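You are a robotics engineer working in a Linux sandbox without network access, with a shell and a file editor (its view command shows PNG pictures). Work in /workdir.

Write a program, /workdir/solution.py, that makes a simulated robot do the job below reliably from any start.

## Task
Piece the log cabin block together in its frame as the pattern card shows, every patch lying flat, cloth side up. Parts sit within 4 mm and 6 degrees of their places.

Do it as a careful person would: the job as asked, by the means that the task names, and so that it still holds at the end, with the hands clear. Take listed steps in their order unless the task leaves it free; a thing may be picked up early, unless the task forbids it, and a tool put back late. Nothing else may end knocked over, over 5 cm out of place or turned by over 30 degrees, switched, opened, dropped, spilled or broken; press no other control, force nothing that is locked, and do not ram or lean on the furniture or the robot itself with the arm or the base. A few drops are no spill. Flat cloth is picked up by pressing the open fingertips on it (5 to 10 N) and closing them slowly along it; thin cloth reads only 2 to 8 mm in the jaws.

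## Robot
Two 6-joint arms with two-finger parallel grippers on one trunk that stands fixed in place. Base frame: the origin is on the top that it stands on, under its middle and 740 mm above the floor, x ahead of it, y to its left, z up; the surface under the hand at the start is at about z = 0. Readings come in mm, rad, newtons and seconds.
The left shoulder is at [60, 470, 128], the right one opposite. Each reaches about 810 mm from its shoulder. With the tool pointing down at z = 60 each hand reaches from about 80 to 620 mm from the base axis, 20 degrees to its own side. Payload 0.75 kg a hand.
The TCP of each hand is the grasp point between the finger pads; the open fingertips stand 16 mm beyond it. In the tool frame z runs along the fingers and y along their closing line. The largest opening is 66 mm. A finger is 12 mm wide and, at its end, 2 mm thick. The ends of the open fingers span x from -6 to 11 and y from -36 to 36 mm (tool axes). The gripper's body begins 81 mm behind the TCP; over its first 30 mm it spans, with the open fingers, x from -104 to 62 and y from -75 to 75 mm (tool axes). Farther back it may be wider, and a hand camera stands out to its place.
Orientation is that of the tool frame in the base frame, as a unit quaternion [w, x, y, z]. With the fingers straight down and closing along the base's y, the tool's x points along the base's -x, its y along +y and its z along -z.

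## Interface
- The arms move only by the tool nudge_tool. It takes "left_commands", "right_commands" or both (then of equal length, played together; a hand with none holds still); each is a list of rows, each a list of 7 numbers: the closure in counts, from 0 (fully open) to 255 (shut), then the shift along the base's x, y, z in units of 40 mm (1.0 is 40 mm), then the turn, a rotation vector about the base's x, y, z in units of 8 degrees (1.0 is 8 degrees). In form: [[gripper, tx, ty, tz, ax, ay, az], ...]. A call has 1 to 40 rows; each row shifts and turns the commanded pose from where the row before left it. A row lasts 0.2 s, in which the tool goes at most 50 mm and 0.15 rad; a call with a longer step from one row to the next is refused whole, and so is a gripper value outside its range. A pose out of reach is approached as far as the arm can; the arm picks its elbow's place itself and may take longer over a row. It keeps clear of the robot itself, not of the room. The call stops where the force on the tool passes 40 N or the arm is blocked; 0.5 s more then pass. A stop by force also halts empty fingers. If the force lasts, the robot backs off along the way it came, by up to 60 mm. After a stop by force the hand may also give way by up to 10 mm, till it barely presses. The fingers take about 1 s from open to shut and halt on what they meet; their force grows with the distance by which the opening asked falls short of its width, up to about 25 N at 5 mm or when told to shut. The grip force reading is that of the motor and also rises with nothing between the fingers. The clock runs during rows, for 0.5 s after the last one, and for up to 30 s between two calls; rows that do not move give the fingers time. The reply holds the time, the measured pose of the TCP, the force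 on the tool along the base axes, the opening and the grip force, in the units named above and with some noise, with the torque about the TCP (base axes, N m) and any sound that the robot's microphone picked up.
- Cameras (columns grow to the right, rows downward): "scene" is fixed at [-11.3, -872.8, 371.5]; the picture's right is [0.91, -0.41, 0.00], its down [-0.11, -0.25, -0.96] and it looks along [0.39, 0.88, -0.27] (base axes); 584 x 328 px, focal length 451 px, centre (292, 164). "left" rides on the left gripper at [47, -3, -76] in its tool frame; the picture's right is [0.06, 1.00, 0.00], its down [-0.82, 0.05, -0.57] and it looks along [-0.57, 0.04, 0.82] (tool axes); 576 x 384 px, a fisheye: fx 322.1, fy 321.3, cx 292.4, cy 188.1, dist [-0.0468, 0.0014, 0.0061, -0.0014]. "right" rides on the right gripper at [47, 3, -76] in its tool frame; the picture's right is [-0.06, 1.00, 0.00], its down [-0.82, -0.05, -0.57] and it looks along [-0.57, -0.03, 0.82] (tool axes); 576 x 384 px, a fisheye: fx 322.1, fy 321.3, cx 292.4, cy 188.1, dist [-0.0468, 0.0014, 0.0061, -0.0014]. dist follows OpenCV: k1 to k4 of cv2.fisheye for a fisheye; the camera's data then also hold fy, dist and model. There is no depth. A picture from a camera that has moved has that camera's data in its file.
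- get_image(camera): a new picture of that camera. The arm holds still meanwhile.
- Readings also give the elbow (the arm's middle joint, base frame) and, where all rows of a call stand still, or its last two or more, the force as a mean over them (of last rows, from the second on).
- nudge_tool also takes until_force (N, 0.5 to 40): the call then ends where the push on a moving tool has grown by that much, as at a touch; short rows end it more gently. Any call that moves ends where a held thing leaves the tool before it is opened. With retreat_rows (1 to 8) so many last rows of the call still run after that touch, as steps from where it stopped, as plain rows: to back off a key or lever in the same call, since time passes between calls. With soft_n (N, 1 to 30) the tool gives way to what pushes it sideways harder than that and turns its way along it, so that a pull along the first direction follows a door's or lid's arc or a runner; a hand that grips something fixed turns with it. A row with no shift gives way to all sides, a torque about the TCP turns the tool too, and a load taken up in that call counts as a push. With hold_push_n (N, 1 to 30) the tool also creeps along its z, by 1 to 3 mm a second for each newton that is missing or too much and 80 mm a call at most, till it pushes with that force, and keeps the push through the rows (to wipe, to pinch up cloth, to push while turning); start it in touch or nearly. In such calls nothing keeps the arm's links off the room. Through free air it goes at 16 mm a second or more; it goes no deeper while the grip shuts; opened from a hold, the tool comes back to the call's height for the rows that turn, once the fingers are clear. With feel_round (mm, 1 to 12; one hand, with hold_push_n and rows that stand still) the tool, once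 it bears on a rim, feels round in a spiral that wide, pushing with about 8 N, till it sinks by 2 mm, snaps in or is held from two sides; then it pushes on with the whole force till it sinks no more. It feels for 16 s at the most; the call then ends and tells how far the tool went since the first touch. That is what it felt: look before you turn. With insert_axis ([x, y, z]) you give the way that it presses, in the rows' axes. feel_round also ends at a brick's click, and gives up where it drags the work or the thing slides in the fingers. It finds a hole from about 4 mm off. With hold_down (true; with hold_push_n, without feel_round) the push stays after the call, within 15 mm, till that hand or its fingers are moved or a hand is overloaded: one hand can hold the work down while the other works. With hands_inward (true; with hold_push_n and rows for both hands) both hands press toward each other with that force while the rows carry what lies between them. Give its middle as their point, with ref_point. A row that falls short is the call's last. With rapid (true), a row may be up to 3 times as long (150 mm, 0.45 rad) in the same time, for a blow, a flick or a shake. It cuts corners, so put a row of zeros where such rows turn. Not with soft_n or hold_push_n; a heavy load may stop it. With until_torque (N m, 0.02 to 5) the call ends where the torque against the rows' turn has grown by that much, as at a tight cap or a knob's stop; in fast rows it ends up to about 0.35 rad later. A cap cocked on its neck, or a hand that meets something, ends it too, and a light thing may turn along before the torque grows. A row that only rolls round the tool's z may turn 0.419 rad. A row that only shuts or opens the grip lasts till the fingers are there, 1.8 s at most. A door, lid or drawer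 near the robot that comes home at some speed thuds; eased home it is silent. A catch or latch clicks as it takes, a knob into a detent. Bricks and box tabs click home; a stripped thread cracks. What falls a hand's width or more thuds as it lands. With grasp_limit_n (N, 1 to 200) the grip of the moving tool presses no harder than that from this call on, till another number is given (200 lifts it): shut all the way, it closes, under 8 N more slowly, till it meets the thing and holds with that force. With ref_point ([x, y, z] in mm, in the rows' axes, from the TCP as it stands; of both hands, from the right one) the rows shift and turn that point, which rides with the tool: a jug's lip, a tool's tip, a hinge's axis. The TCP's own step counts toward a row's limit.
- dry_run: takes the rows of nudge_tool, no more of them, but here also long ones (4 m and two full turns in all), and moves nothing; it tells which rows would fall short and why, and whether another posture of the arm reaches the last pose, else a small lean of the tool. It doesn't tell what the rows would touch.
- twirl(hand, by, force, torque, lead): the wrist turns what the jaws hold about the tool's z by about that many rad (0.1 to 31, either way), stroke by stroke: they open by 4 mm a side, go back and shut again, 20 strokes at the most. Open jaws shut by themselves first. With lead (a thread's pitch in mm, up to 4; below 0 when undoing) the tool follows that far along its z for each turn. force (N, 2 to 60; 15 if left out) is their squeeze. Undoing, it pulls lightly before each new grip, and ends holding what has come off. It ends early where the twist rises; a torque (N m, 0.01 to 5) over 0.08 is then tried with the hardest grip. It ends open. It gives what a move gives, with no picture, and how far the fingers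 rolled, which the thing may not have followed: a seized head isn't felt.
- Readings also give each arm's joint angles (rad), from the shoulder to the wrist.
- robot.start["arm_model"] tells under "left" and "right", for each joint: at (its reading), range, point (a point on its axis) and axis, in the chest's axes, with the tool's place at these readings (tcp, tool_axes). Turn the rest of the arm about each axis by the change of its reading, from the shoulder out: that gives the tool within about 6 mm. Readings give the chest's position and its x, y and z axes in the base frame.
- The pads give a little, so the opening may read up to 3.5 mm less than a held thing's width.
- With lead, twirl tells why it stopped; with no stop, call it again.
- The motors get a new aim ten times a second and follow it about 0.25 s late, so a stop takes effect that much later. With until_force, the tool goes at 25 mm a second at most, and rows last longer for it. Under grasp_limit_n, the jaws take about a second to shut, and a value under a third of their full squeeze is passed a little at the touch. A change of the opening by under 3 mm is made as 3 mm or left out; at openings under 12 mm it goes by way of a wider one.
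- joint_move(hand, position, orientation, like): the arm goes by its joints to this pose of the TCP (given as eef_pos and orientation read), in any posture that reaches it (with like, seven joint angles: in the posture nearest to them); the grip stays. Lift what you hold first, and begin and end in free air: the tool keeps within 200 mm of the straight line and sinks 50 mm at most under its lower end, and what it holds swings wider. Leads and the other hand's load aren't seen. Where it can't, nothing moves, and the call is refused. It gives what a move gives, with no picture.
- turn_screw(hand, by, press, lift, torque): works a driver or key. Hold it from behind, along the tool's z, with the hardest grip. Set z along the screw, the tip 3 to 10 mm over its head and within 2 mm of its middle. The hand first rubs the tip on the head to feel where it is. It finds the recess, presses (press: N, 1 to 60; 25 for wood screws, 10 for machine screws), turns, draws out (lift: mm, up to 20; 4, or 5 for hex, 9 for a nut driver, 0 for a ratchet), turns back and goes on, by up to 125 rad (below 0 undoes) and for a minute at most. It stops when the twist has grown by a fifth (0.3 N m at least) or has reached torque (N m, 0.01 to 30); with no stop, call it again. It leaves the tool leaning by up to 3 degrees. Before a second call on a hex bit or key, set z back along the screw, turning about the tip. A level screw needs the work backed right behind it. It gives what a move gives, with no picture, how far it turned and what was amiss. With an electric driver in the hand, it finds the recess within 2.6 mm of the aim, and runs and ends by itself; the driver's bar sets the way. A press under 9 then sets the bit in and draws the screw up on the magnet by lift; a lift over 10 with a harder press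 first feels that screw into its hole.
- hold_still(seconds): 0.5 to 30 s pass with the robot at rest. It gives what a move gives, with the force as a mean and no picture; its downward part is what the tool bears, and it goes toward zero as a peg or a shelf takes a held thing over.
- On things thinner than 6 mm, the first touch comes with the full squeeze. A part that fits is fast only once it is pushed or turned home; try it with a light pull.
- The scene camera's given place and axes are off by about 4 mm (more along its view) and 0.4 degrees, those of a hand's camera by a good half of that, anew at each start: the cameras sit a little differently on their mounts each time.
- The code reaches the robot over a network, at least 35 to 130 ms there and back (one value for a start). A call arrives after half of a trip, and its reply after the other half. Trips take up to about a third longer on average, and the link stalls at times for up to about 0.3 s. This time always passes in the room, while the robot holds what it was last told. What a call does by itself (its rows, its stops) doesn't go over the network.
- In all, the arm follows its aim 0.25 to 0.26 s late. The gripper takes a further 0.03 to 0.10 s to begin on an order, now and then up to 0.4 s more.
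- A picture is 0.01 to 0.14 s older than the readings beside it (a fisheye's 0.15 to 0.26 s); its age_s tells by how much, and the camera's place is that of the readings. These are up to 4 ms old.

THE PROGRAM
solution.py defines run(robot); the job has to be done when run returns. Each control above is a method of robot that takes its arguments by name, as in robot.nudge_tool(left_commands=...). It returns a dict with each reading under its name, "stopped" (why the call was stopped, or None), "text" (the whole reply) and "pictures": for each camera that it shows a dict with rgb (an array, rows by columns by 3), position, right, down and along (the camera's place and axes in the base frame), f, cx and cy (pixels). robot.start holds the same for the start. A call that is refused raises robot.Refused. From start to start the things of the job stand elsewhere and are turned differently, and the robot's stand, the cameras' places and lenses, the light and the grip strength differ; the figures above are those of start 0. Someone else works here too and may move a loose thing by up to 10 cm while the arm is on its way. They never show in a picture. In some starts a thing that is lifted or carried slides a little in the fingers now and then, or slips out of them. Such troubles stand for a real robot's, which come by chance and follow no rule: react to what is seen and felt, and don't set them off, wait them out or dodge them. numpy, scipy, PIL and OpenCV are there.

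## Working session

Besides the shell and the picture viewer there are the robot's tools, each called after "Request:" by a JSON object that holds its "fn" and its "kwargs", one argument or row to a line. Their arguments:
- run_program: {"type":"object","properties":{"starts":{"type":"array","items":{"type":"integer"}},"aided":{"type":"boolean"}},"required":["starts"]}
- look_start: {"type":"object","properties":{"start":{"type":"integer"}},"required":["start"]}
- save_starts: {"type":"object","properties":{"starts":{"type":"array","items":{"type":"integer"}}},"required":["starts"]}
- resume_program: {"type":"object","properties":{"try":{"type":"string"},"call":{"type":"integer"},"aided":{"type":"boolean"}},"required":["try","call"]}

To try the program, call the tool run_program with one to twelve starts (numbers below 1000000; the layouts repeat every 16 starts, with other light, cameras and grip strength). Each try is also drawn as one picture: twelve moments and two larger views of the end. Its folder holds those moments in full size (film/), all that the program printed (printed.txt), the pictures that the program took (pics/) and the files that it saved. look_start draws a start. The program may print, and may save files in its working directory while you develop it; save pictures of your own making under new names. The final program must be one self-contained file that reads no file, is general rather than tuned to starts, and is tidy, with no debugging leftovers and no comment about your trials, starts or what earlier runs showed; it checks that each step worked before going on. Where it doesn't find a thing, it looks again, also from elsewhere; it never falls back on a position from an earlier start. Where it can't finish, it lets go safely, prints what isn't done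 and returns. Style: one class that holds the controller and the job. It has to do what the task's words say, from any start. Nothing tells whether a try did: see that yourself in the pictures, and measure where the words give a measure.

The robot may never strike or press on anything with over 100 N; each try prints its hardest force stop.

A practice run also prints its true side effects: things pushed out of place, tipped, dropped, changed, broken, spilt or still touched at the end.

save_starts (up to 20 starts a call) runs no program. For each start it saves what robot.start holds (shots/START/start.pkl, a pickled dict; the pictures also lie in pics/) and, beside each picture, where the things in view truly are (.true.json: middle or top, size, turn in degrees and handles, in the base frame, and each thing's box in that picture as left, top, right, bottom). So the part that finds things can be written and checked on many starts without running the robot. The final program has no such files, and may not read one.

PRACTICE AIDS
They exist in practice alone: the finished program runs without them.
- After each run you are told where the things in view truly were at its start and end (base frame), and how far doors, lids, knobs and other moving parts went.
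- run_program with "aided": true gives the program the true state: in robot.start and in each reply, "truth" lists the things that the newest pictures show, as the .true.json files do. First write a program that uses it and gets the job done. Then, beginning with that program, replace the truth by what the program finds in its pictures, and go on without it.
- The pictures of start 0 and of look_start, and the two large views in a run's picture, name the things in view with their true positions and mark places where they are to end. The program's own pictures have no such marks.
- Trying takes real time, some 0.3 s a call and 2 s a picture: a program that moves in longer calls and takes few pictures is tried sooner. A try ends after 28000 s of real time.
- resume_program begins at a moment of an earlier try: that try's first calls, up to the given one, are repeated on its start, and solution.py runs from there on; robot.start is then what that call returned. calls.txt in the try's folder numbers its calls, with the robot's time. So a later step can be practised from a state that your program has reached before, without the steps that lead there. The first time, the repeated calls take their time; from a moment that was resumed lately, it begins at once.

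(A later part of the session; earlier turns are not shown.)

View /workdir/pics/a.png

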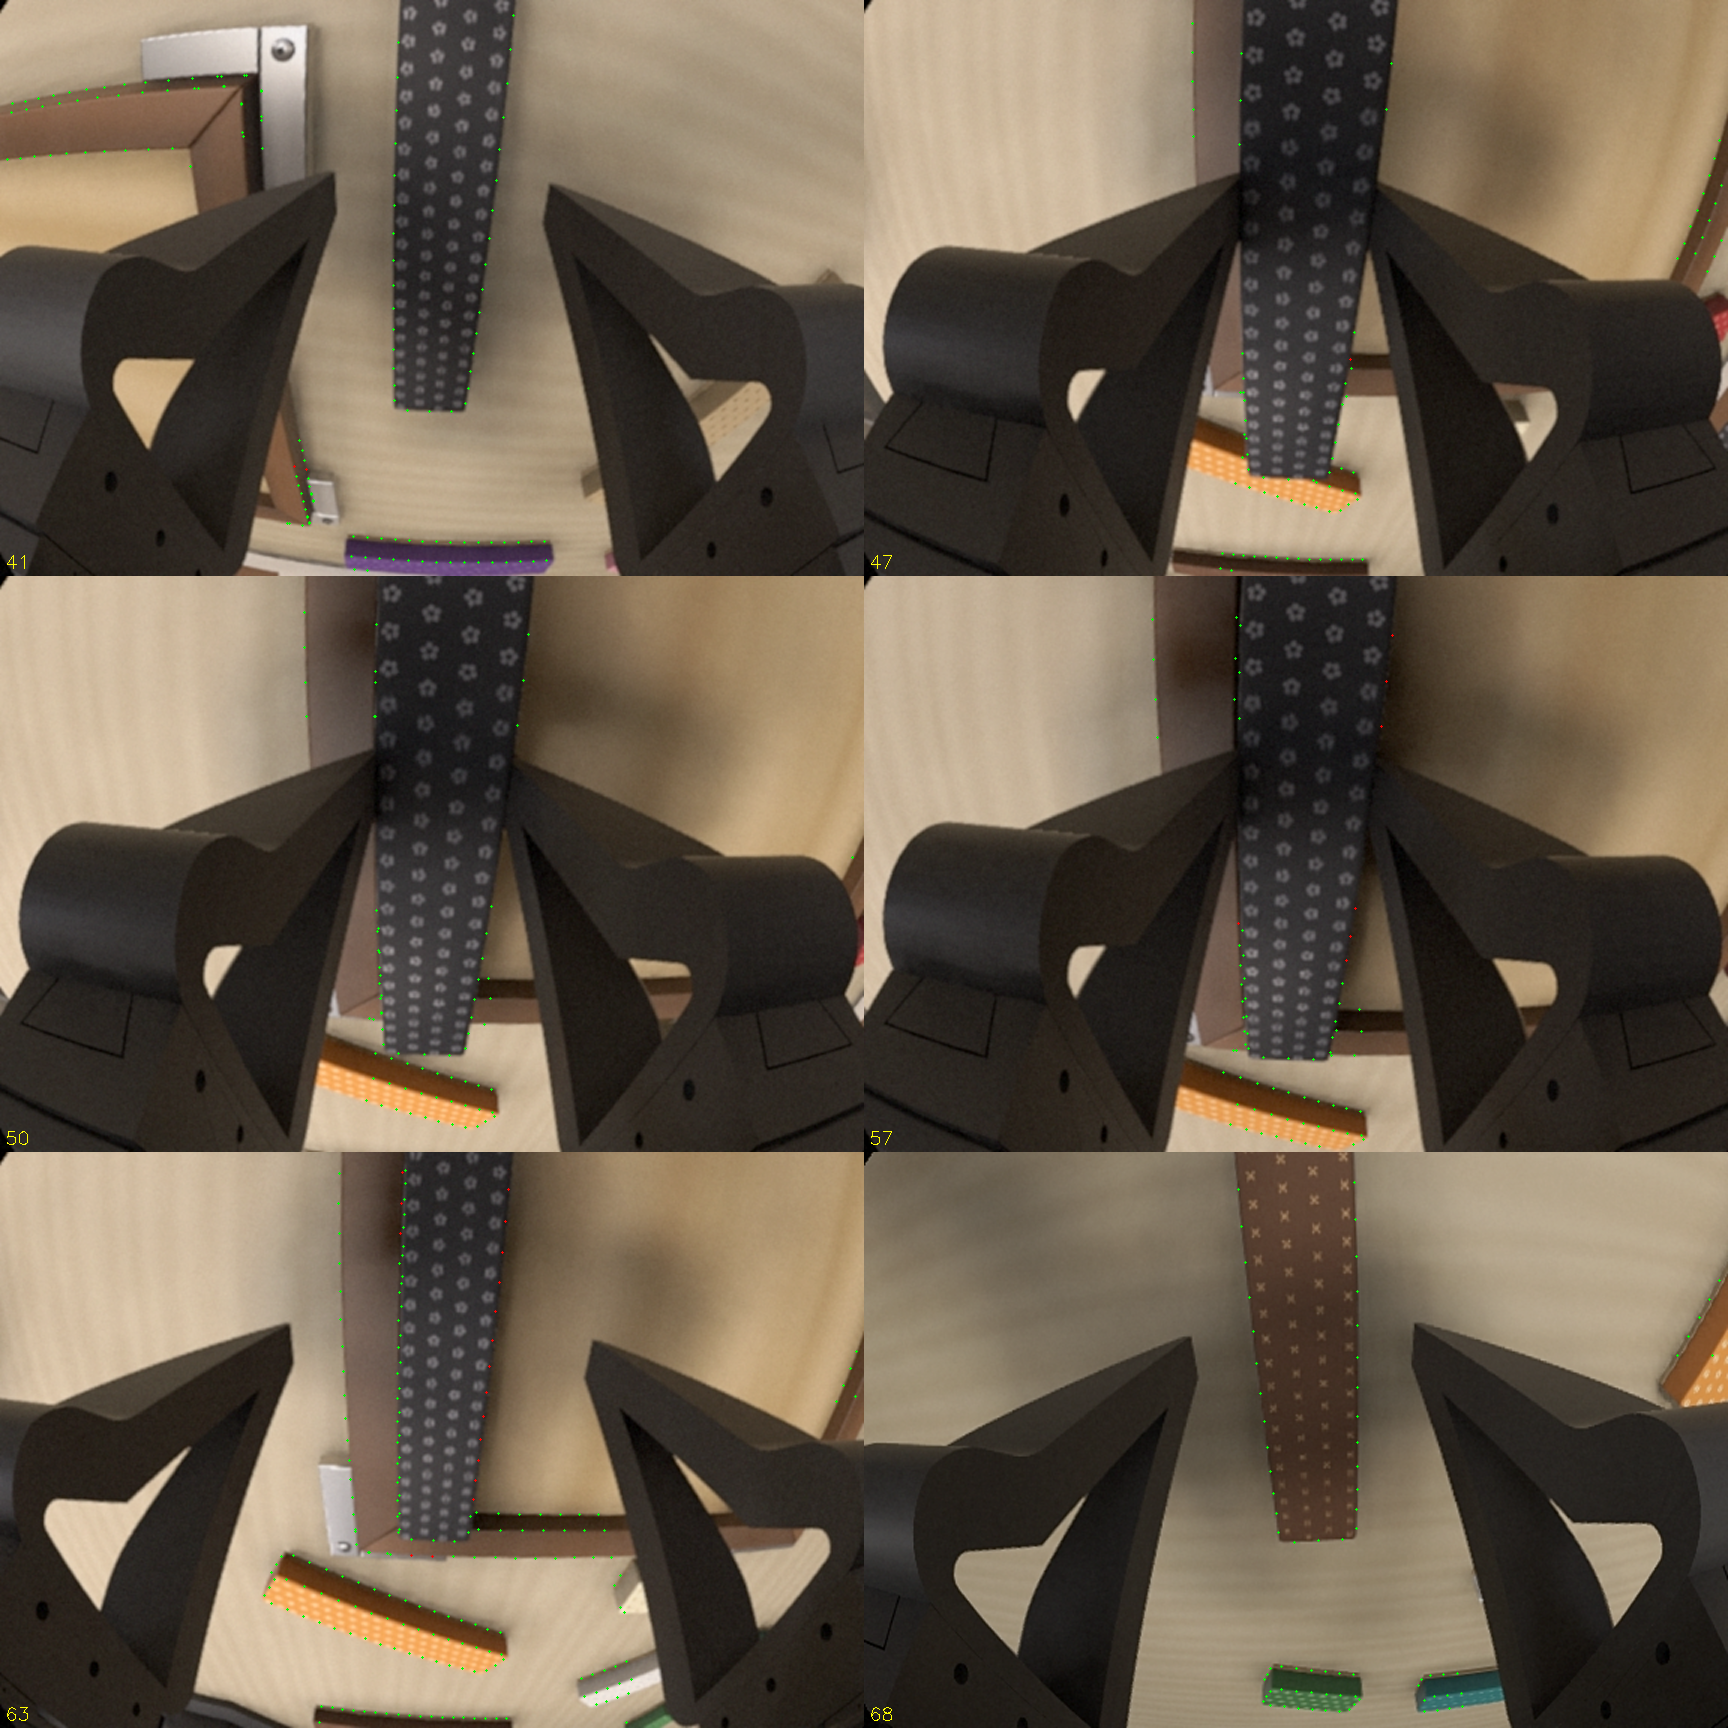

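```bash
cd /workdir; ls; ls src dev runs; wc -l src/*; cat src/a_head.py
```

```text
dev
pics
runs
shots
solution.py
src
start0
tab.py
dev:
c2.py
cams0.pkl
cams1.pkl
cams5.pkl
cams9.pkl
camsb0.pkl
camsb1.pkl
camsb5.pkl
camsb9.pkl
common.py
e1.py
e2.py
e3.py
e4.py
eng.py
fake.py
kin.py
log.pkl
mont.py
rp.py
t1.py
t10.py
t11.py
t12.py
t13.py
t2.pkl
t2.py
t3.py
t4.py
t5.py
t6.py
t7.py
t8.py
t9.py
v0.py

runs:
002_start1
003_start0
004_start0
004_start1
004_start5
004_start9
005_start0
006_start0
006_start3
007_start0

src:
a_head.py
b_arm.py
c_see.py
e_job.py
x_dev1.py
x_run1.py
  318 src/a_head.py
  203 src/b_arm.py
  226 src/c_see.py
  176 src/e_job.py
   97 src/x_dev1.py
   43 src/x_run1.py
 1063 total
"""Piece a log cabin block together in its frame, as the pattern card shows.

Every picture of a hand camera is matched against a box model of the frame and
the patches. One Kalman filter learns from it where these lie and how each arm's
readings are off. The patches are laid from the outer round inward, each
measured in the hand, let into its slot and checked there.
Lengths are in mm, angles in rad, and a pose is a pair (position, axes).
"""
import itertools
import time
from functools import lru_cache
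from types import SimpleNamespace

import cv2
import numpy as np
from scipy.ndimage import gaussian_filter1d
from scipy.spatial.transform import Rotation

# The block: each patch's length in cells and its colour relative to the table's.
PITCH, WIDTH, THICK = 28.0, 27.0, 18.0
CLOTHS = {
    "red": (1, (0.93, 0.34, 0.40)), "cream": (1, (1.19, 1.26, 1.30)),
    "yellow": (2, (1.16, 1.06, 0.46)), "green": (2, (0.49, 0.86, 0.63)),
    "teal": (3, (0.30, 0.73, 0.87)), "pink": (3, (1.15, 0.85, 1.11)),
    "white": (4, (1.23, 1.35, 1.60)), "blue": (4, (0.35, 0.53, 1.06)),
    "purple": (5, (0.53, 0.39, 0.92)), "orange": (5, (1.19, 0.88, 0.50)),
    "beige": (6, (1.04, 0.98, 0.90)), "brown": (6, (0.53, 0.41, 0.37)),
    "black": (7, (0.32, 0.34, 0.42)),
}
TABLE_COLOUR, PAPER_COLOUR = (1.0, 1.0, 1.0), (1.15, 1.2, 1.35)
RIM_COLOUR, FLOOR_COLOUR = (0.56, 0.46, 0.42), (0.96, 0.91, 0.80)
SIDE_SHADE = 0.5
BEVEL = np.array([0.3, 0.3, 1.3])       # by this much a box looks smaller than it is
INNER, OUTER, FLOOR = 99.5, 117.0, 7.0  # the frame's half widths and its floor's height

# The card: half its size, its slope, and the middle and cell size of its drawing.
CARD_HALF, CARD_SLOPE = np.array([151.0, 210.0, 1.0]), np.radians(62)
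DRAWING_AT, DRAWING_CELL = np.array([4.0, -72.0]), 34.4

# The hand, in tool axes. Finger outlines are given from the pad's face outward.
FULL_OPENING = 65.9
TIP = np.array([4.0, 0.0, 15.7])
TIP_EDGES = np.array([[(12.8, 7.1, -1.4), (9.0, 0.85, 15.65)], [(9.0, 0, 15.65), (-1.1, 0, 15.65)],
                      [(-1.1, 0, 15.65), (-4.5, 0, -4.35)]])
FINGER = np.array([(9, 0, 16), (22, 25, -35), (29, 21, -48), (28, 27, -52), (20, 32, -56),
                   (0, 70, -60), (-40, 70, -70), (-40, 0, -70), (-14, 0, -50), (-1.1, 0, 16)])
HAND_HULL = np.array([*itertools.product(np.linspace(-104, 62, 5), np.linspace(-75, 75, 5), (-81, -160)),
                      *itertools.product((-6, 11), (-36, 36), (16,)),
                      *itertools.product((70,), (-25, 25), (-60,))], float)
DOWN = np.diag([-1.0, 1.0, -1.0])
GAZE = np.array([-0.47, 0.0, 0.883])    # the camera's free line of sight between the fingertips

# An arm: its joints among the readings, their give (rad per N m) and their friction (rad).
JOINTS = [0, 1, 3, 4, 5, 6]
GIVE = np.array([0, 2.2, 3.3, 20, 20, 0]) * 1e-3
FRICTION = np.array([2.8, 0.5, 0.5, 2.2, 3.5, 2.4]) * 1e-3
FRICTION_PER_LOAD = np.array([0, 1.8, 1.8, 0, 0, 0]) * 1e-3
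STOP_SCATTER = np.array([1.5, 2.5, 4, 2.5, 4, 3]) * 1e-3

# What the filter learns about an arm, and how far each figure may be off at first.
OFFSETS, MOUNT, BASE, LINKS, LOCAL = (slice(0, 6), slice(6, 12), slice(12, 18), slice(18, 20),
                                      slice(20, 26))
ARM_DOUBT = np.array([0.02, 0.02, 0.02, 0.04, 0.04, 0.05, 2, 2, 2.5, 0.005, 0.005, 0.005,
                      5, 4, 2, 0.007, 0.007, 0.002, 2, 2, 0.6, 0.6, 0.5, 0.002, 0.002, 0.002])
AS_READ = np.zeros(len(ARM_DOUBT))

GRIP_DEPTH = 8.0                        # how far the fingertips reach down a patch's sides
CARRY_HEIGHT = 55.0                     # nothing travels lower than this
OUTWARD = (0.0, 1.8, 2.0, 1.6)          # each round lies this far out, to leave room in the middle
RESTING = np.array([1, 1, 0.1, 0.002, 0.002, 0.03])     # a lying patch's freedom, per mm of doubt


class Trouble(Exception):
    """A step did not work; the job may still go on in another way."""


def turn(vector):
    return cv2.Rodrigues(np.asarray(vector, float))[0]


def turn_of(axes):
    return Rotation.from_matrix(axes).as_rotvec()


def about_y(angle):
    c, s = np.cos(angle), np.sin(angle)
    return np.array([[c, 0, s], [0, 1, 0], [-s, 0, c]])


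def about_z(angle):
    c, s = np.cos(angle), np.sin(angle)
    return np.array([[c, -s, 0], [s, c, 0], [0, 0, 1]])


def yaw_of(axes):
    return np.arctan2(axes[1, 0], axes[0, 0])


def wrap(angle, period):
    return (angle + period / 2) % period - period / 2


def compose(a, b):
    return a[0] + a[1] @ b[0], a[1] @ b[1]


def invert(pose):
    return -pose[1].T @ pose[0], pose[1].T


def carry(pose, points):
    return pose[0] + points @ pose[1].T


def shifted(pose, twist):
    return pose[0] + twist[:3], turn(twist[3:]) @ pose[1]


def raised(pose, height):
    return pose[0] + [0, 0, height], pose[1]


def spun(pose, angle):
    return pose[0], pose[1] @ about_z(angle)


def lying(x, y, yaw, base=0.0):
    """The pose of a patch that lies flat at this height."""
    return np.array([x, y, base + THICK / 2]), about_z(yaw)


def twist_to(a, b):
    return np.r_[b[0] - a[0], turn_of(b[1] @ a[1].T)]


def twists(pose_of, values):
    """How a pose shifts and turns with each of the values it depends on."""
    base = pose_of(values)
    return np.array([twist_to(base, pose_of(values + 1e-5 * e)) for e in np.eye(len(values))]).T * 1e5


def corners(half):
    return np.array(list(itertools.product((-1, 1), repeat=3))) * half


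def tool_axes(yaw, lean):
    """Fingers down and closing across the yaw; a positive lean points them along it."""
    return about_z(yaw) @ about_y(-lean) @ DOWN


def camera_of(picture):
    u, _, v = np.linalg.svd(np.array([picture["right"], picture["down"], picture["along"]]).T)
    return np.array(picture["position"], float), u @ v


def lens_stretch(lens, angle):
    return 1 + sum(k * angle ** (2 * i + 2) for i, k in enumerate(lens["dist"]))


def project(lens, camera, points):
    """The pixels at which a fisheye camera sees the points."""
    seen = (points - camera[0]) @ camera[1]
    radius = np.hypot(seen[..., 0], seen[..., 1]) + 1e-9
    angle = np.minimum(np.arctan2(radius, seen[..., 2]), 1.4)
    scale = angle * lens_stretch(lens, angle) / radius
    return seen[..., :2] * scale[..., None] * [lens["f"], lens["fy"]] + [lens["cx"], lens["cy"]]


def rays(lens, camera, pixels):
    flat = (pixels - [lens["cx"], lens["cy"]]) / [lens["f"], lens["fy"]]
    radius = angle = np.linalg.norm(flat, axis=-1, keepdims=True) + 1e-9
    for _ in range(5):
        angle = radius / lens_stretch(lens, angle)
    return np.concatenate([flat / radius * np.sin(angle), np.cos(angle)], -1) @ camera[1].T


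def cast(origin, directions, boxes):
    """For each ray the first box that it meets, whether on its top, and how far off."""
    axes, halves = np.array([b.pose[1] for b in boxes]), np.array([b.half for b in boxes])
    start = np.array([(origin - b.pose[0]) @ b.pose[1] for b in boxes])
    step = np.einsum("mji,nj->nmi", axes, directions) + 1e-12
    a, b = (-halves - start) / step, (halves - start) / step
    entries = np.minimum(a, b)
    entry = entries.max(-1)
    entry = np.where((entry > 0) & (entry < np.maximum(a, b).min(-1)), entry, 1e6)
    each, first = np.arange(len(directions)), entry.argmin(1)
    return first, entries[each, first].argmax(-1) == 2, entry[each, first]


def sample(image, pixels, **options):
    """The image's values at pixels given in an array of any shape."""
    at = pixels.reshape(len(pixels), -1, 2).astype(np.float32)
    values = cv2.remap(image, at[..., 0], at[..., 1], cv2.INTER_LINEAR, **options)
    return values.reshape(pixels.shape[:-1] + image.shape[2:])


def log_colour(colour):
    return np.log(colour + 10.0)


def colour_error(seen, due):
    """How two colours differ: in brightness, and (squared) in hue."""
    error = log_colour(seen) - log_colour(due)
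    brightness = error.mean(-1)
    return brightness, ((error - brightness[..., None]) ** 2).sum(-1)


@lru_cache(None)
def edge_stretches(half):
    """A box's eight level edges in stretches of five points, and the edge of each."""
    stretches, edges = [], []
    for edge, (axis, side, level) in enumerate(itertools.product((0, 1), (-1, 1), (-1, 1))):
        count = round(half[axis] / 4.5)
        points = np.zeros((count, 5, 3))
        points[..., axis] = np.linspace(1.5 - half[axis], half[axis] - 1.5, count * 5).reshape(-1, 5)
        points[..., 1 - axis], points[..., 2] = side * half[1 - axis], level * half[2]
        stretches.append(points)
        edges += [edge] * count
    return np.concatenate(stretches), np.array(edges)


def normals_of(pixels):
    along = pixels[:, -1] - pixels[:, 0]
    return along[:, ::-1] * [-1, 1] / (np.linalg.norm(along, axis=1, keepdims=True) + 1e-9)


def colour_steps(image, hidden, pixels, due, shaded, reach):
    """Across each stretch: the offsets of colour steps and how much each is like the one due."""
    offsets = np.arange(-reach - 3.0, reach + 4)
    grid = pixels[:, :, None] + normals_of(pixels)[:, None, None] * offsets[:, None]
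    profile = np.sort(sample(image, grid, borderMode=cv2.BORDER_REPLICATE), 1)[:, 1:4].mean(1)
    covered = sample(hidden, grid[:, ::2], borderValue=1).any(1)
    step = due[1] - due[0]
    size = np.linalg.norm(step, axis=1, keepdims=True)
    slope = np.einsum("npc,nc->np", gaussian_filter1d(profile, 0.8, 1, order=1), step / size)
    before, here, after = slope[:, 2:-4], slope[:, 3:-3], slope[:, 4:-2]
    peak = (here > before) & (here >= after) & (here > 1.5) & ~covered[:, 1:-5] & ~covered[:, 5:-1]
    fraction = 0.5 * (before - after) / np.minimum(before + after - 2 * here, -1e-6)
    light0, hue0 = colour_error(profile[:, 1:-5], due[0][:, None])
    light1, hue1 = colour_error(profile[:, 5:-1], due[1][:, None])
    shaded = shaded[..., None]
    misfit = ((np.array([hue0, hue1]) / np.where(shaded, 0.3, 0.2) ** 2).sum(0)
              + ((light0 - light1) / np.where(shaded.any(0), 0.7, 0.4)) ** 2
              + ((light0 + light1) / 1.2) ** 2)
    likeness = peak * here ** 2 / (here ** 2 + (2 + 0.06 * size) ** 2) / (1 + misfit / 4) ** 2
    return offsets[3:-3] + peak * fraction, likeness, ~covered[:, reach + 1:reach + 6].any(1)


def nearest_steps(offsets, likeness, spread):
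    """The offset of the likely step near each stretch, and the trust in it."""
    weights = likeness * np.exp(-0.5 * (offsets / spread[:, None]) ** 2)
    total = weights.sum(1)
    return (weights * offsets).sum(1) / (total + 1e-12), total / (total + 0.08)


def log_cabin(quarter, sense):
    """The slots (x, y, yaw) of a log cabin block, from its middle round and round outward."""
    low, high, slots = np.zeros(2), np.zeros(2), [(0.0, 0.0, 0.0)]
    for strip in range(len(CLOTHS) - 1):
        side = (quarter + sense * strip) % 4
        axis, edge = side % 2, high if side < 2 else low
        edge[axis] += 1 if side < 2 else -1
        middle = (low + high) / 2
        middle[axis] = edge[axis]
        slots.append((*(middle * PITCH), np.pi / 2 * (1 - axis)))
    return slots


def limb_points(arm, joints, errors):
    """The elbow, the wrist and the tool's pose at these joint readings."""
    q = (joints + errors[OFFSETS]) * arm.signs
    shoulder, base = shifted((arm.shoulder, np.eye(3)), errors[BASE])
    upper, fore = arm.links + errors[LINKS]
    waist = base @ about_z(q[0])
    forearm = waist @ about_y(q[1] + q[2])
    elbow = shoulder + upper * waist @ about_y(q[1] + arm.crook)[:, 2]
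    wrist = elbow + fore * forearm[:, 2]
    axes = forearm @ about_z(q[3]) @ about_y(q[4]) @ about_z(q[5])
    return elbow, wrist, shifted((wrist + arm.hand * axes[:, 2], axes), errors[LOCAL])


def tool_pose(arm, joints, errors):
    return limb_points(arm, joints, errors)[2]


def camera_pose(arm, joints, errors):
    return compose(tool_pose(arm, joints, errors), shifted(arm.mount, errors[MOUNT]))


def joints_for(arm, pose):
    """The joint readings at which the tool truly has this pose; None if out of reach."""
    base = shifted((arm.shoulder, np.eye(3)), arm.errors[BASE])
    position, axes = compose(invert(base), shifted(pose, -arm.errors[LOCAL]))
    upper, fore = arm.links + arm.errors[LINKS]
    wrist = position - arm.hand * axes[:, 2]
    span = np.linalg.norm(wrist)
    if not 130 < span < upper + fore - 8:
        return None
    waist = np.arctan2(wrist[1], wrist[0])
    lift = np.arccos(wrist[2] / span) - np.arccos((upper ** 2 + span ** 2 - fore ** 2) / (2 * upper * span))
    bend = np.arccos((span ** 2 - upper ** 2 - fore ** 2) / (2 * upper * fore))
    hand = (about_z(waist) @ about_y(lift + bend)).T @ axes
    joints = np.array([waist, lift - arm.crook, bend + arm.crook, np.arctan2(hand[1, 2], hand[0, 2]),
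                       np.arccos(hand[2, 2]), np.arctan2(hand[2, 1], -hand[2, 0])])
    joints = joints * arm.signs - arm.errors[OFFSETS]
    inside = (joints > arm.limits[:, 0] + 0.07) & (joints < arm.limits[:, 1] - 0.07)
    return joints if inside.all() and joints[4] > 0.3 else None


def gravity_load(arm, joints):
    """The torque of the arm's own weight on each joint, in N m."""
    def energy(q):
        elbow, wrist, tool = limb_points(arm, q, AS_READ)
        return 9.81e-3 * (1.05 * elbow[2] + 0.85 * wrist[2] + 0.45 * tool[0][2])
    level = energy(joints)
    return np.array([level - energy(joints + 1e-4 * e) for e in np.eye(6)]) * 1e4
```

```bash
cd /workdir; cat src/b_arm.py
```

```text
class Quilter:
    """The controller and the job."""

    def __init__(self, robot):
        self.robot = robot
        self.arms = [self.new_arm(name, i) for i, name in enumerate(("left", "right"))]
        slots = (slice(i, i + 6) for i in itertools.count(2 * len(ARM_DOUBT), 6))
        self.frame = SimpleNamespace(name="frame", pose=None, holder=None, index=next(slots))
        self.patches = [
            SimpleNamespace(name=name, cells=cells, colour=np.array(colour), pose=None, holder=None,
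                            half=np.array([cells * PITCH - 1, WIDTH, THICK]) / 2, index=next(slots),
                            slot=None, hints=[])
            for name, (cells, colour) in CLOTHS.items()]
        self.doubt = np.diag(np.r_[ARM_DOUBT, ARM_DOUBT, np.ones(6 + 6 * len(self.patches))] ** 2)
        self.card = None
        self.read(robot.start)
        for arm in self.arms:
            sagged = arm.joints - GIVE * gravity_load(arm, arm.joints)
            arm.aim, arm.last_look = tool_pose(arm, sagged, AS_READ), arm.joints

    def new_arm(self, name, number):
        start = self.robot.start
        model = {key: np.array(value, float) for key, value in start["arm_model"][name].items()}
        shoulder, elbow, wrist = model["point"][[1, 3, 5]]
        upper, side = elbow - shoulder, np.sign(model["axis"][0, 2])
        ahead = np.cross(model["axis"][1], [0, 0, 1])
        return SimpleNamespace(
            name=name, signs=np.array([side, 1, 1, side, 1, side]), limits=model["range"][JOINTS],
            shoulder=shoulder + start["chest position"], hand=np.linalg.norm(model["tcp"] - wrist),
            links=np.linalg.norm([upper, wrist - elbow], axis=1),
            crook=np.arctan2(upper @ ahead, upper[2]) - model["at"][1],
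            mount=compose(invert(self.read_pose(start, name)), camera_of(start["pictures"][name])),
            index=slice(number * len(ARM_DOUBT), (number + 1) * len(ARM_DOUBT)), errors=AS_READ.copy(),
            friction=np.ones(6), lag_doubt=np.diag([3, 3, 6, 0.01, 0.01, 0.01] + [0.25] * 6) ** 2,
            grip=0, load=None)

    # ------------------------------------------------------------------ moving

    @staticmethod
    def read_pose(reply, name):
        axes = Rotation.from_quat(np.roll(reply[name + "_orientation"], -1)).as_matrix()
        return np.array(reply[name + "_eef_pos"], float), axes

    @staticmethod
    def refine_joints(arm, pose):
        """Sharpen the coarse joint readings with the tool's pose as it is read."""
        weights = np.array([10, 10, 10, 1200, 1200, 1200.0])
        slopes = twists(lambda q: tool_pose(arm, q, AS_READ), arm.joints) * weights[:, None]
        miss = twist_to(tool_pose(arm, arm.joints, AS_READ), pose) * weights
        arm.joints = arm.joints + np.linalg.solve(slopes.T @ slopes + 2000 ** 2 * np.eye(6), slopes.T @ miss)

    def read(self, reply):
        for arm in self.arms:
            arm.joints = np.array(reply[arm.name + "_joint angles"])[JOINTS]
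            arm.opening = reply[arm.name + "_width"]
            self.refine_joints(arm, self.read_pose(reply, arm.name))

    def tool(self, arm):
        return tool_pose(arm, arm.joints, arm.errors)

    def play(self, arm, rows):
        """Run rows of nudge_tool; a stop or a lost patch is raised as Trouble."""
        for first in range(0, len(rows), 40):
            reply = self.robot.nudge_tool(**{arm.name + "_commands": rows[first:first + 40]})
            self.read(reply)
            if reply["stopped"]:
                arm.aim = tool_pose(arm, arm.joints - GIVE * gravity_load(arm, arm.joints), AS_READ)
                arm.lag_doubt[:6, :6] += np.diag([5, 5, 8, 0.02, 0.02, 0.02]) ** 2
                raise Trouble(f"the {arm.name} arm stopped: {reply['stopped']}")
        if arm.load and arm.opening < THICK - 5:
            raise Trouble(f"the {arm.load.name} patch left the fingers")

    def set_opening(self, arm, opening):
        arm.grip = int(round(255 * max(0, 1 - opening / FULL_OPENING)))
        self.play(arm, [[arm.grip, 0, 0, 0, 0, 0, 0]])

    def follow(self, arm, path, learn=True):
        """Go through joint positions, aiming past each by the joints' sag and friction."""
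        rows, start, last, push = [], arm.joints, arm.joints, np.zeros(6)
        for joints in path:
            load = gravity_load(arm, joints)
            push = np.clip(push + (joints - last) / 0.0007, -1, 1)
            drag = push * (FRICTION + FRICTION_PER_LOAD * np.abs(load))
            order = joints - GIVE * load + drag * arm.friction
            aim = tool_pose(arm, order, AS_READ)
            step = twist_to(arm.aim, aim)
            count = 1 + int(max(np.linalg.norm(step[:3]) / 48, np.linalg.norm(step[3:]) / 0.145))
            rows += [[arm.grip, *(step / count / np.repeat([40, np.radians(8)], 3)).tolist()]] * count
            arm.aim, last = aim, joints
        self.play(arm, rows)
        if learn:
            stuck = (np.abs(push) == 1) & (np.abs(arm.joints - start) < 0.0004)
            self.learn_lag(arm, order, drag, arm.joints - last - 0.002 * push * stuck,
                           min(1.0, np.abs(last - start).max() / 0.5))

    @staticmethod
    def learn_lag(arm, order, drag, miss, far):
        """From where the joints came to rest, correct the commanded pose and their friction."""
        doubt = arm.lag_doubt
        doubt[:6, :6] += np.diag(np.repeat([0.4 + 1.5 * far, 0.001 + 0.003 * far], 3) ** 2)
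        slopes = np.c_[np.linalg.inv(twists(lambda q: tool_pose(arm, q, AS_READ), order)), -np.diag(drag)]
        scatter = np.diag((STOP_SCATTER * (1 + far)) ** 2)
        gain = doubt @ slopes.T @ np.linalg.inv(slopes @ doubt @ slopes.T + scatter)
        change = gain @ miss
        arm.aim = shifted(arm.aim, change[:6])
        arm.friction = np.clip(arm.friction + change[6:], 0.4, 2.0)
        arm.lag_doubt = doubt - gain @ slopes @ doubt

    def hull(self, arm):
        """Points round the hand and what it holds, in tool axes."""
        if arm.load is None:
            return HAND_HULL
        return np.vstack([HAND_HULL, carry(arm.load.pose, corners(arm.load.half))])

    def room(self, arm, pose):
        """How far the hand at this pose keeps from the card, the trunk and the arms' feet."""
        points = carry(pose, self.hull(arm))
        if self.card is None:
            to_card = 470 + 0.5 * points[:, 2] - points[:, 0]
        else:
            x, y, z = carry(invert(self.card), points).T
            to_card = np.max([np.abs(y) - CARD_HALF[1] - 15, x - CARD_HALF[0] - 15, z], axis=0)
        posts = np.array([(0, 0)] + [other.shoulder[:2] for other in self.arms])
        to_posts = np.linalg.norm(points[:, None, :2] - posts, axis=-1) - 55
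        return min(to_card.min(), to_posts.min())

    def strain(self, arm, pose, room):
        """How awkward a pose is for the arm, if it can be had with this much room at all."""
        joints = joints_for(arm, raised(pose, 15))
        free = -np.inf if joints is None else self.room(arm, pose)
        if free < room:
            return np.inf
        excess = [(0.75 + arm.crook - joints[2]) / 0.3, (abs(joints[5]) - 2.5) / 0.4, (30 - free) / 15]
        return np.square(np.maximum(excess, 0)).sum() + 0.02 * abs(joints[5])

    def within_reach(self, arm, pose):
        """Joints for this pose, or for the nearest one toward the arm's easy reach."""
        outward = np.r_[pose[0][:2] - arm.shoulder[:2], 0]
        outward *= np.sign(np.linalg.norm(outward) - 350) / np.linalg.norm(outward)
        for pull in range(0, 150, 4):
            joints = joints_for(arm, (pose[0] - pull * outward, pose[1]))
            if joints is not None:
                return joints
        raise Trouble(f"the {arm.name} arm cannot reach {pose[0].round()}")

    def glide(self, arm, pose, learn=True):
        """A short, nearly straight move."""
        goal = self.within_reach(arm, pose)
        count = 2 + int(np.linalg.norm(pose[0] - self.tool(arm)[0]) / 12)
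        count = max(count, int(np.abs(goal - arm.joints).max() / 0.08))
        self.follow(arm, np.linspace(arm.joints, goal, count + 1)[1:], learn)

    def settle(self, arm, pose, level=0.6, height=1.2, tries=6, learn=True):
        """Glide till the fingertips and what they hold are within these margins of the pose."""
        points = carry(arm.load.pose, corners(arm.load.half)) if arm.load else TIP[None]
        for attempt in range(tries + 1):
            miss = carry(pose, points) - carry(self.tool(arm), points)
            if np.abs(miss[:, :2]).max() < level and abs(miss[:, 2].mean()) < height:
                return True
            if attempt < tries:
                self.glide(arm, pose, learn)
        return False

    def rise(self, arm):
        tool = self.tool(arm)
        low = carry(tool, self.hull(arm))[:, 2].min()
        if low < CARRY_HEIGHT - 10:
            self.glide(arm, raised(tool, CARRY_HEIGHT - low))

    def travel(self, arm, goal):
        """Swing to the goal's joints, high over the patches and clear of the card."""
        self.rise(arm)
        hull, ends = self.hull(arm), [self.tool(arm), tool_pose(arm, goal, arm.errors)]
        lows = [carry(end, hull)[:, 2].min() for end in ends]
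        distance, angle = np.linalg.norm(twist_to(*ends).reshape(2, 3), axis=1)
        angle = max(angle, np.abs(goal - arm.joints).max())
        count = 3 + int(max(distance / (22 if arm.load else 30), angle / 0.1))
        speeds = np.minimum(np.minimum(np.arange(1, count + 1), np.arange(count, 0, -1)), 3)
        needed = min(15, *(self.room(arm, end) - 2 for end in ends))
        for pull in range(0, 300, 40):
            path = []
            for t in np.cumsum(speeds)[:-1] / speeds.sum():
                position, axes = tool_pose(arm, arm.joints + t * (goal - arm.joints), arm.errors)
                low = carry((position, axes), hull)[:, 2].min()
                position[2] += max(0, np.interp(t, (0, 1), lows) - low)
                outward = position[:2] - arm.shoulder[:2]
                position[:2] -= pull * np.sin(np.pi * t) * outward / np.linalg.norm(outward)
                path.append(self.within_reach(arm, (position, axes)))
            if all(self.room(arm, tool_pose(arm, joints, arm.errors)) > needed for joints in path):
                return self.follow(arm, path + [goal])
        raise Trouble(f"the {arm.name} arm finds no free way")

    def park(self, arm):
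        """Fold the arm back on its own side, high over the table."""
        position = arm.shoulder + [240, 0, 130]
        if np.linalg.norm(self.tool(arm)[0] - position) > 40:
            self.travel(arm, self.within_reach(arm, (position, tool_axes(0, 0))))

    def take_turn(self, arm):
        for other in self.arms:
            if other is not arm:
                self.park(other)
```

```bash
cd /workdir; cat src/c_see.py
```

```text
    # ------------------------------------------------------------------ seeing

    def boxes(self, change=None):
        """The scene as coloured boxes, under a trial change of the filter's state."""
        def box(pose, half, colour, body=None, origin=None):
            return SimpleNamespace(pose=pose, half=np.array(half), colour=colour, body=body, origin=origin)

        if change is None:
            change = np.zeros(len(self.doubt))
        scene = [box((np.array([0, 0, -5.0]), np.eye(3)), (3000, 3000, 5), TABLE_COLOUR)]
        if self.card is not None:
            scene.append(box(self.card, CARD_HALF, PAPER_COLOUR))
        if self.frame.pose is not None:
            frame = shifted(self.frame.pose, change[self.frame.index])
            for quarter in range(4):
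                axes = about_z(quarter * np.pi / 2)
                rim = compose(frame, (axes @ [(INNER + OUTER) / 2, 0, THICK / 2], axes))
                half = ((OUTER - INNER) / 2, OUTER, THICK / 2 - BEVEL[2])
                scene.append(box(rim, half, RIM_COLOUR, self.frame, frame[0]))
            scene.append(box(frame, (INNER, INNER, FLOOR), FLOOR_COLOUR, self.frame, frame[0]))
        for patch in self.patches:
            if patch.pose is not None:
                pose, arm = shifted(patch.pose, change[patch.index]), patch.holder
                if arm:
                    pose = compose(tool_pose(arm, arm.joints, arm.errors + change[arm.index]), pose)
                scene.append(box(pose, patch.half - BEVEL, patch.colour, patch, pose[0]))
        return scene

    def put(self, body, pose, doubt):
        """Give a body a fresh pose, with the spread of each of its six figures."""
        body.pose = pose
        self.doubt[body.index] = self.doubt[:, body.index] = 0
        self.loosen(body.index, doubt)

    def loosen(self, index, doubt):
        self.doubt[index, index] += np.diag(np.square(doubt))

    def snap(self, arm):
        """A new picture from the arm's camera, with the fingers masked and the exposure."""
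        time.sleep(0.2)
        picture = self.robot.get_image(camera=arm.name)["pictures"][arm.name]
        self.refine_joints(arm, compose(camera_of(picture), invert(arm.mount)))
        kept = np.exp(-np.abs(arm.joints - arm.last_look).sum() / 0.8 - 0.02)
        local = slice(arm.index.start + LOCAL.start, arm.index.stop)
        arm.errors[LOCAL] *= kept
        self.doubt[local] *= kept
        self.doubt[:, local] *= kept
        self.loosen(local, ARM_DOUBT[LOCAL] * np.sqrt(1 - kept ** 2))
        arm.last_look = arm.joints
        view = SimpleNamespace(arm=arm, lens=picture, joints=arm.joints, hidden=self.finger_mask(arm, picture),
                               image=cv2.GaussianBlur(picture["rgb"].astype(np.float32), (0, 0), 0.6))
        boxes, pixels, first, on_top = self.faces(view)
        level = on_top & np.array([abs(box.pose[1][2, 2]) > 0.8 for box in boxes])[first]
        ratios = sample(view.image, pixels) / np.array([box.colour for box in boxes])[first]
        view.table = np.median(ratios[level] if level.any() else ratios, axis=0)
        return view

    @staticmethod
    def finger_mask(arm, lens):
        rows, columns = np.indices(lens["rgb"].shape[:2])
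        mask = (np.hypot(columns - lens["cx"], rows - lens["cy"]) > 335).astype(np.uint8)
        outline = np.linspace(FINGER, np.roll(FINGER, -1, 0), 8, axis=1).reshape(-1, 3)
        for side in (-1, 1):
            points = (outline + [0, arm.opening / 2, 0]) * [1, side, 1]
            pixels = project(lens, shifted(arm.mount, arm.errors[MOUNT]), points)
            cv2.fillPoly(mask, [pixels.round().astype(np.int32)], 1)
        return cv2.dilate(mask, np.ones((11, 11), np.uint8))

    @staticmethod
    def camera(view):
        return camera_pose(view.arm, view.joints, view.arm.errors)

    def faces(self, view):
        """For a grid of free pixels, the box that each should show and whether its top."""
        pixels = np.argwhere(view.hidden[::6, ::6] == 0)[:, ::-1] * 6.0
        boxes, camera = self.boxes(), self.camera(view)
        first, on_top, distance = cast(camera[0], rays(view.lens, camera, pixels), boxes)
        near = distance < 1.8 * np.quantile(distance, 0.3)
        return boxes, pixels[near], first[near], on_top[near]

    def find_fingertips(self, view):
        """Learn from the open fingertips' outline how the camera sits on the hand."""
        arm, spans = view.arm, np.linspace(0.15, 0.85, 20)
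        edges = TIP_EDGES[:, :1] + spans[:, None] * (TIP_EDGES[:, 1:] - TIP_EDGES[:, :1])
        edges = edges.reshape(-1, 5, 3) + [0, arm.opening / 2, 0]
        points = np.concatenate([edges, edges[:, ::-1] * [1, -1, 1]])
        due = np.array([np.tile(share * view.table, (len(points), 1)) for share in (0.2, 1)])
        mount, prior = np.zeros(6), np.diag(ARM_DOUBT[MOUNT] ** -2.0)
        for spread in (8, 5, 3, 2, 1.5, 1):
            camera = shifted(arm.mount, mount)
            pixels = project(view.lens, camera, points)
            offsets, likeness, _ = colour_steps(view.image, 0 * view.hidden, pixels, due,
                                                np.ones(due.shape[:2], bool), 20)
            miss, trust = nearest_steps(offsets, likeness, np.full(len(points), spread))
            slopes = -self.edge_slopes(view, camera, points[:, 2], normals_of(pixels), camera[0])
            weighted = slopes.T * trust / spread ** 2
            sureness = weighted @ slopes + prior
            mount += np.linalg.solve(sureness, weighted @ miss - prior @ mount)
        if trust.mean() < 0.6:
            return False
        index = slice(arm.index.start + MOUNT.start, arm.index.start + MOUNT.stop)
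        arm.errors[MOUNT], self.doubt[index, index] = mount, np.linalg.inv(sureness)
        return True

    @staticmethod
    def edge_slopes(view, camera, points, normals, origins):
        """How edge points move across their edges in the picture as their body shifts and turns."""
        steps = (project(view.lens, camera, points[:, None] + 0.01 * np.eye(3))
                 - project(view.lens, camera, points)[:, None])
        slopes = np.einsum("nic,nc->ni", steps, normals) / 0.01
        return np.c_[slopes, np.cross(points - origins, slopes)]

    def outline(self, view, camera, boxes):
        """The edge stretches in plain sight, with the colours due on their two sides."""
        drawn = [(i, *edge_stretches(tuple(box.half))) for i, box in enumerate(boxes) if box.body]
        owner = np.concatenate([np.full(len(edges), i) for i, _, edges in drawn])
        edge = np.concatenate([edges for _, _, edges in drawn])
        local = np.concatenate([stretches[:, 2] for _, stretches, _ in drawn])
        points = np.concatenate([carry(boxes[i].pose, stretches) for i, stretches, _ in drawn])
        pixels = project(view.lens, camera, points)
        distance = np.linalg.norm(points[:, 2] - camera[0], axis=1)
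        clear = cast(camera[0], (points[:, 2] - camera[0]) / distance[:, None], boxes)[2] > distance - 0.5
        colours, due, shaded = np.array([box.colour for box in boxes]) * view.table, [], []
        for side in (-1.5, 1.5):
            beside = rays(view.lens, camera, pixels[:, 2] + side * normals_of(pixels))
            first, on_top, _ = cast(camera[0], beside, boxes)
            due.append(np.minimum(colours[first] * np.where(on_top, 1, SIDE_SHADE)[:, None], 255))
            shaded.append(~on_top)
        contrast = np.linalg.norm(due[1] - due[0], axis=1)
        inside = ((pixels[:, 2] > 3) & (pixels[:, 2] < np.subtract(view.hidden.shape[::-1], 4))).all(1)
        keep = clear & inside & (contrast > 8) & (np.linalg.norm(pixels[:, 4] - pixels[:, 0], axis=1) > 3)
        return SimpleNamespace(owner=owner[keep], edge=edge[keep], local=local[keep], pixels=pixels[keep],
                               due=np.array(due)[:, keep], shaded=np.array(shaded)[:, keep],
                               contrast=contrast[keep], normals=normals_of(pixels[keep]))

    def predict(self, view, outline, change, arm_twists):
        """How far the stretches have moved under a change of state, and their slopes to it."""
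        arm, boxes = view.arm, self.boxes(change)
        camera = camera_pose(arm, view.joints, arm.errors + change[arm.index])
        owners = [boxes[i] for i in outline.owner]
        points = np.array([carry(box.pose, local) for box, local in zip(owners, outline.local)])
        moved = ((project(view.lens, camera, points) - outline.pixels[:, 2]) * outline.normals).sum(1)
        own = self.edge_slopes(view, camera, points, outline.normals, np.array([box.origin for box in owners]))
        slopes = np.zeros((len(points), len(change)))
        slopes[:, arm.index] = -np.c_[own[:, :3], np.cross(points - camera[0], own[:, :3])] @ arm_twists
        for i in np.unique(outline.owner):
            body, rows = boxes[i].body, outline.owner == i
            if body.holder:
                slopes[rows, arm.index] = 0
                own[rows] = own[rows] @ np.kron(np.eye(2), self.tool(body.holder)[1])
            slopes[rows, body.index] = own[rows]
        return moved, slopes, np.linalg.norm(own[:, :3], axis=1)

    def match(self, view):
        """Fit the scene's edges to a picture, from coarse to fine; nothing is kept yet."""
        arm, change, unit = view.arm, np.zeros(len(self.doubt)), np.eye(len(self.doubt))
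        arm_twists = twists(lambda errors: camera_pose(arm, view.joints, errors), arm.errors)
        for stage in itertools.count():
            boxes, camera = self.boxes(change), camera_pose(arm, view.joints, arm.errors + change[arm.index])
            outline = self.outline(view, camera, boxes)
            if len(outline.owner) < 3:
                return SimpleNamespace(change=0 * change, doubt=self.doubt, support={})
            _, slopes, scale = self.predict(view, outline, change, arm_twists)
            unsure = np.minimum(np.sqrt(((slopes @ self.doubt) * slopes).sum(1)), 24) * 0.55 ** stage
            offsets, likeness, seen = colour_steps(view.image, view.hidden, outline.pixels, outline.due,
                                                   outline.shaded, int(2.5 * unsure.max()) + 5)
            bias = 0.25 ** 2 + (scale * np.where(outline.edge % 2, 0.25, 0.7)) ** 2
            edge = 8 * outline.owner + outline.edge
            for share in (1, 0.8, 0.65):
                moved, slopes, _ = self.predict(view, outline, change, arm_twists)
                spread = np.sqrt(0.8 + 2 * bias + (share * unsure) ** 2)
                miss, trust = nearest_steps(offsets - moved[:, None], likeness, spread)
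                fellows = np.bincount(edge, trust)[edge]
                weighted = slopes.T * trust / (0.15 + bias * fellows / 2 + (share * unsure) ** 2)
                doubt = np.linalg.solve(unit + self.doubt @ weighted @ slopes, self.doubt)
                change = doubt @ (weighted @ (miss + slopes @ change))
            if stage and unsure.max() < 0.8:
                return SimpleNamespace(change=change, doubt=(doubt + doubt.T) / 2, outline=outline, trust=trust,
                                       seen=seen, miss=miss, moved=moved,
                                       support=self.support(boxes, outline, trust, seen))

    @staticmethod
    def support(boxes, outline, trust, seen):
        """For each body in sight, the share of its long edges and of its ends that was found."""
        names = np.array([boxes[i].body.name for i in outline.owner])
        weights = seen * np.minimum(outline.contrast / 50, 1)
        support = {}
        for name in set(names[seen]):
            parts = [weights * (names == name) * ((outline.edge >= 4) == ends) for ends in (False, True)]
            support[name] = [part @ trust / part.sum() if part.sum() > 1.2 else np.nan for part in parts]
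        return support

    def keep(self, view, fit):
        view.arm.errors = view.arm.errors + fit.change[view.arm.index]
        for other in self.arms:
            if other is not view.arm:
                other.errors = other.errors + fit.change[other.index]
        for body in [self.frame, *self.patches]:
            if body.pose is not None:
                body.pose = shifted(body.pose, fit.change[body.index])
        self.doubt = fit.doubt
        view.support = fit.support

    def look(self, arm):
        view = self.snap(arm)
        self.keep(view, self.match(view))
        return view

    def face(self, arm, point, distance, heading=None, slant=0.0):
        """Bring the camera to look at a point, as near as may be to a heading and a slant from plumb."""
        self.take_turn(arm)
        choices = []
        for yaw, lean, share in itertools.product(np.radians(range(0, 360, 15)),
                                                  np.radians(range(-30, 50, 10)), (1, 0.8)):
            axes = tool_axes(yaw, lean)
            pose = (point - axes @ (share * distance * GAZE + arm.mount[0]), axes)
            joints, strain = joints_for(arm, pose), self.strain(arm, pose, 30)
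            if joints is not None and strain < np.inf and carry(pose, self.hull(arm))[:, 2].min() > CARRY_HEIGHT:
                cost = (3 * abs(np.arccos(-(axes @ GAZE)[2]) - slant) + 2 * (1 - share) + 0.5 * strain
                        + 0.2 * np.abs(joints - arm.joints).max()
                        + (0 if heading is None else abs(wrap(yaw - heading, 2 * np.pi))))
                choices.append((cost, joints))
        if not choices:
            raise Trouble(f"the {arm.name} camera cannot face {np.round(point)}")
        self.travel(arm, min(choices, key=lambda choice: choice[0])[1])
```

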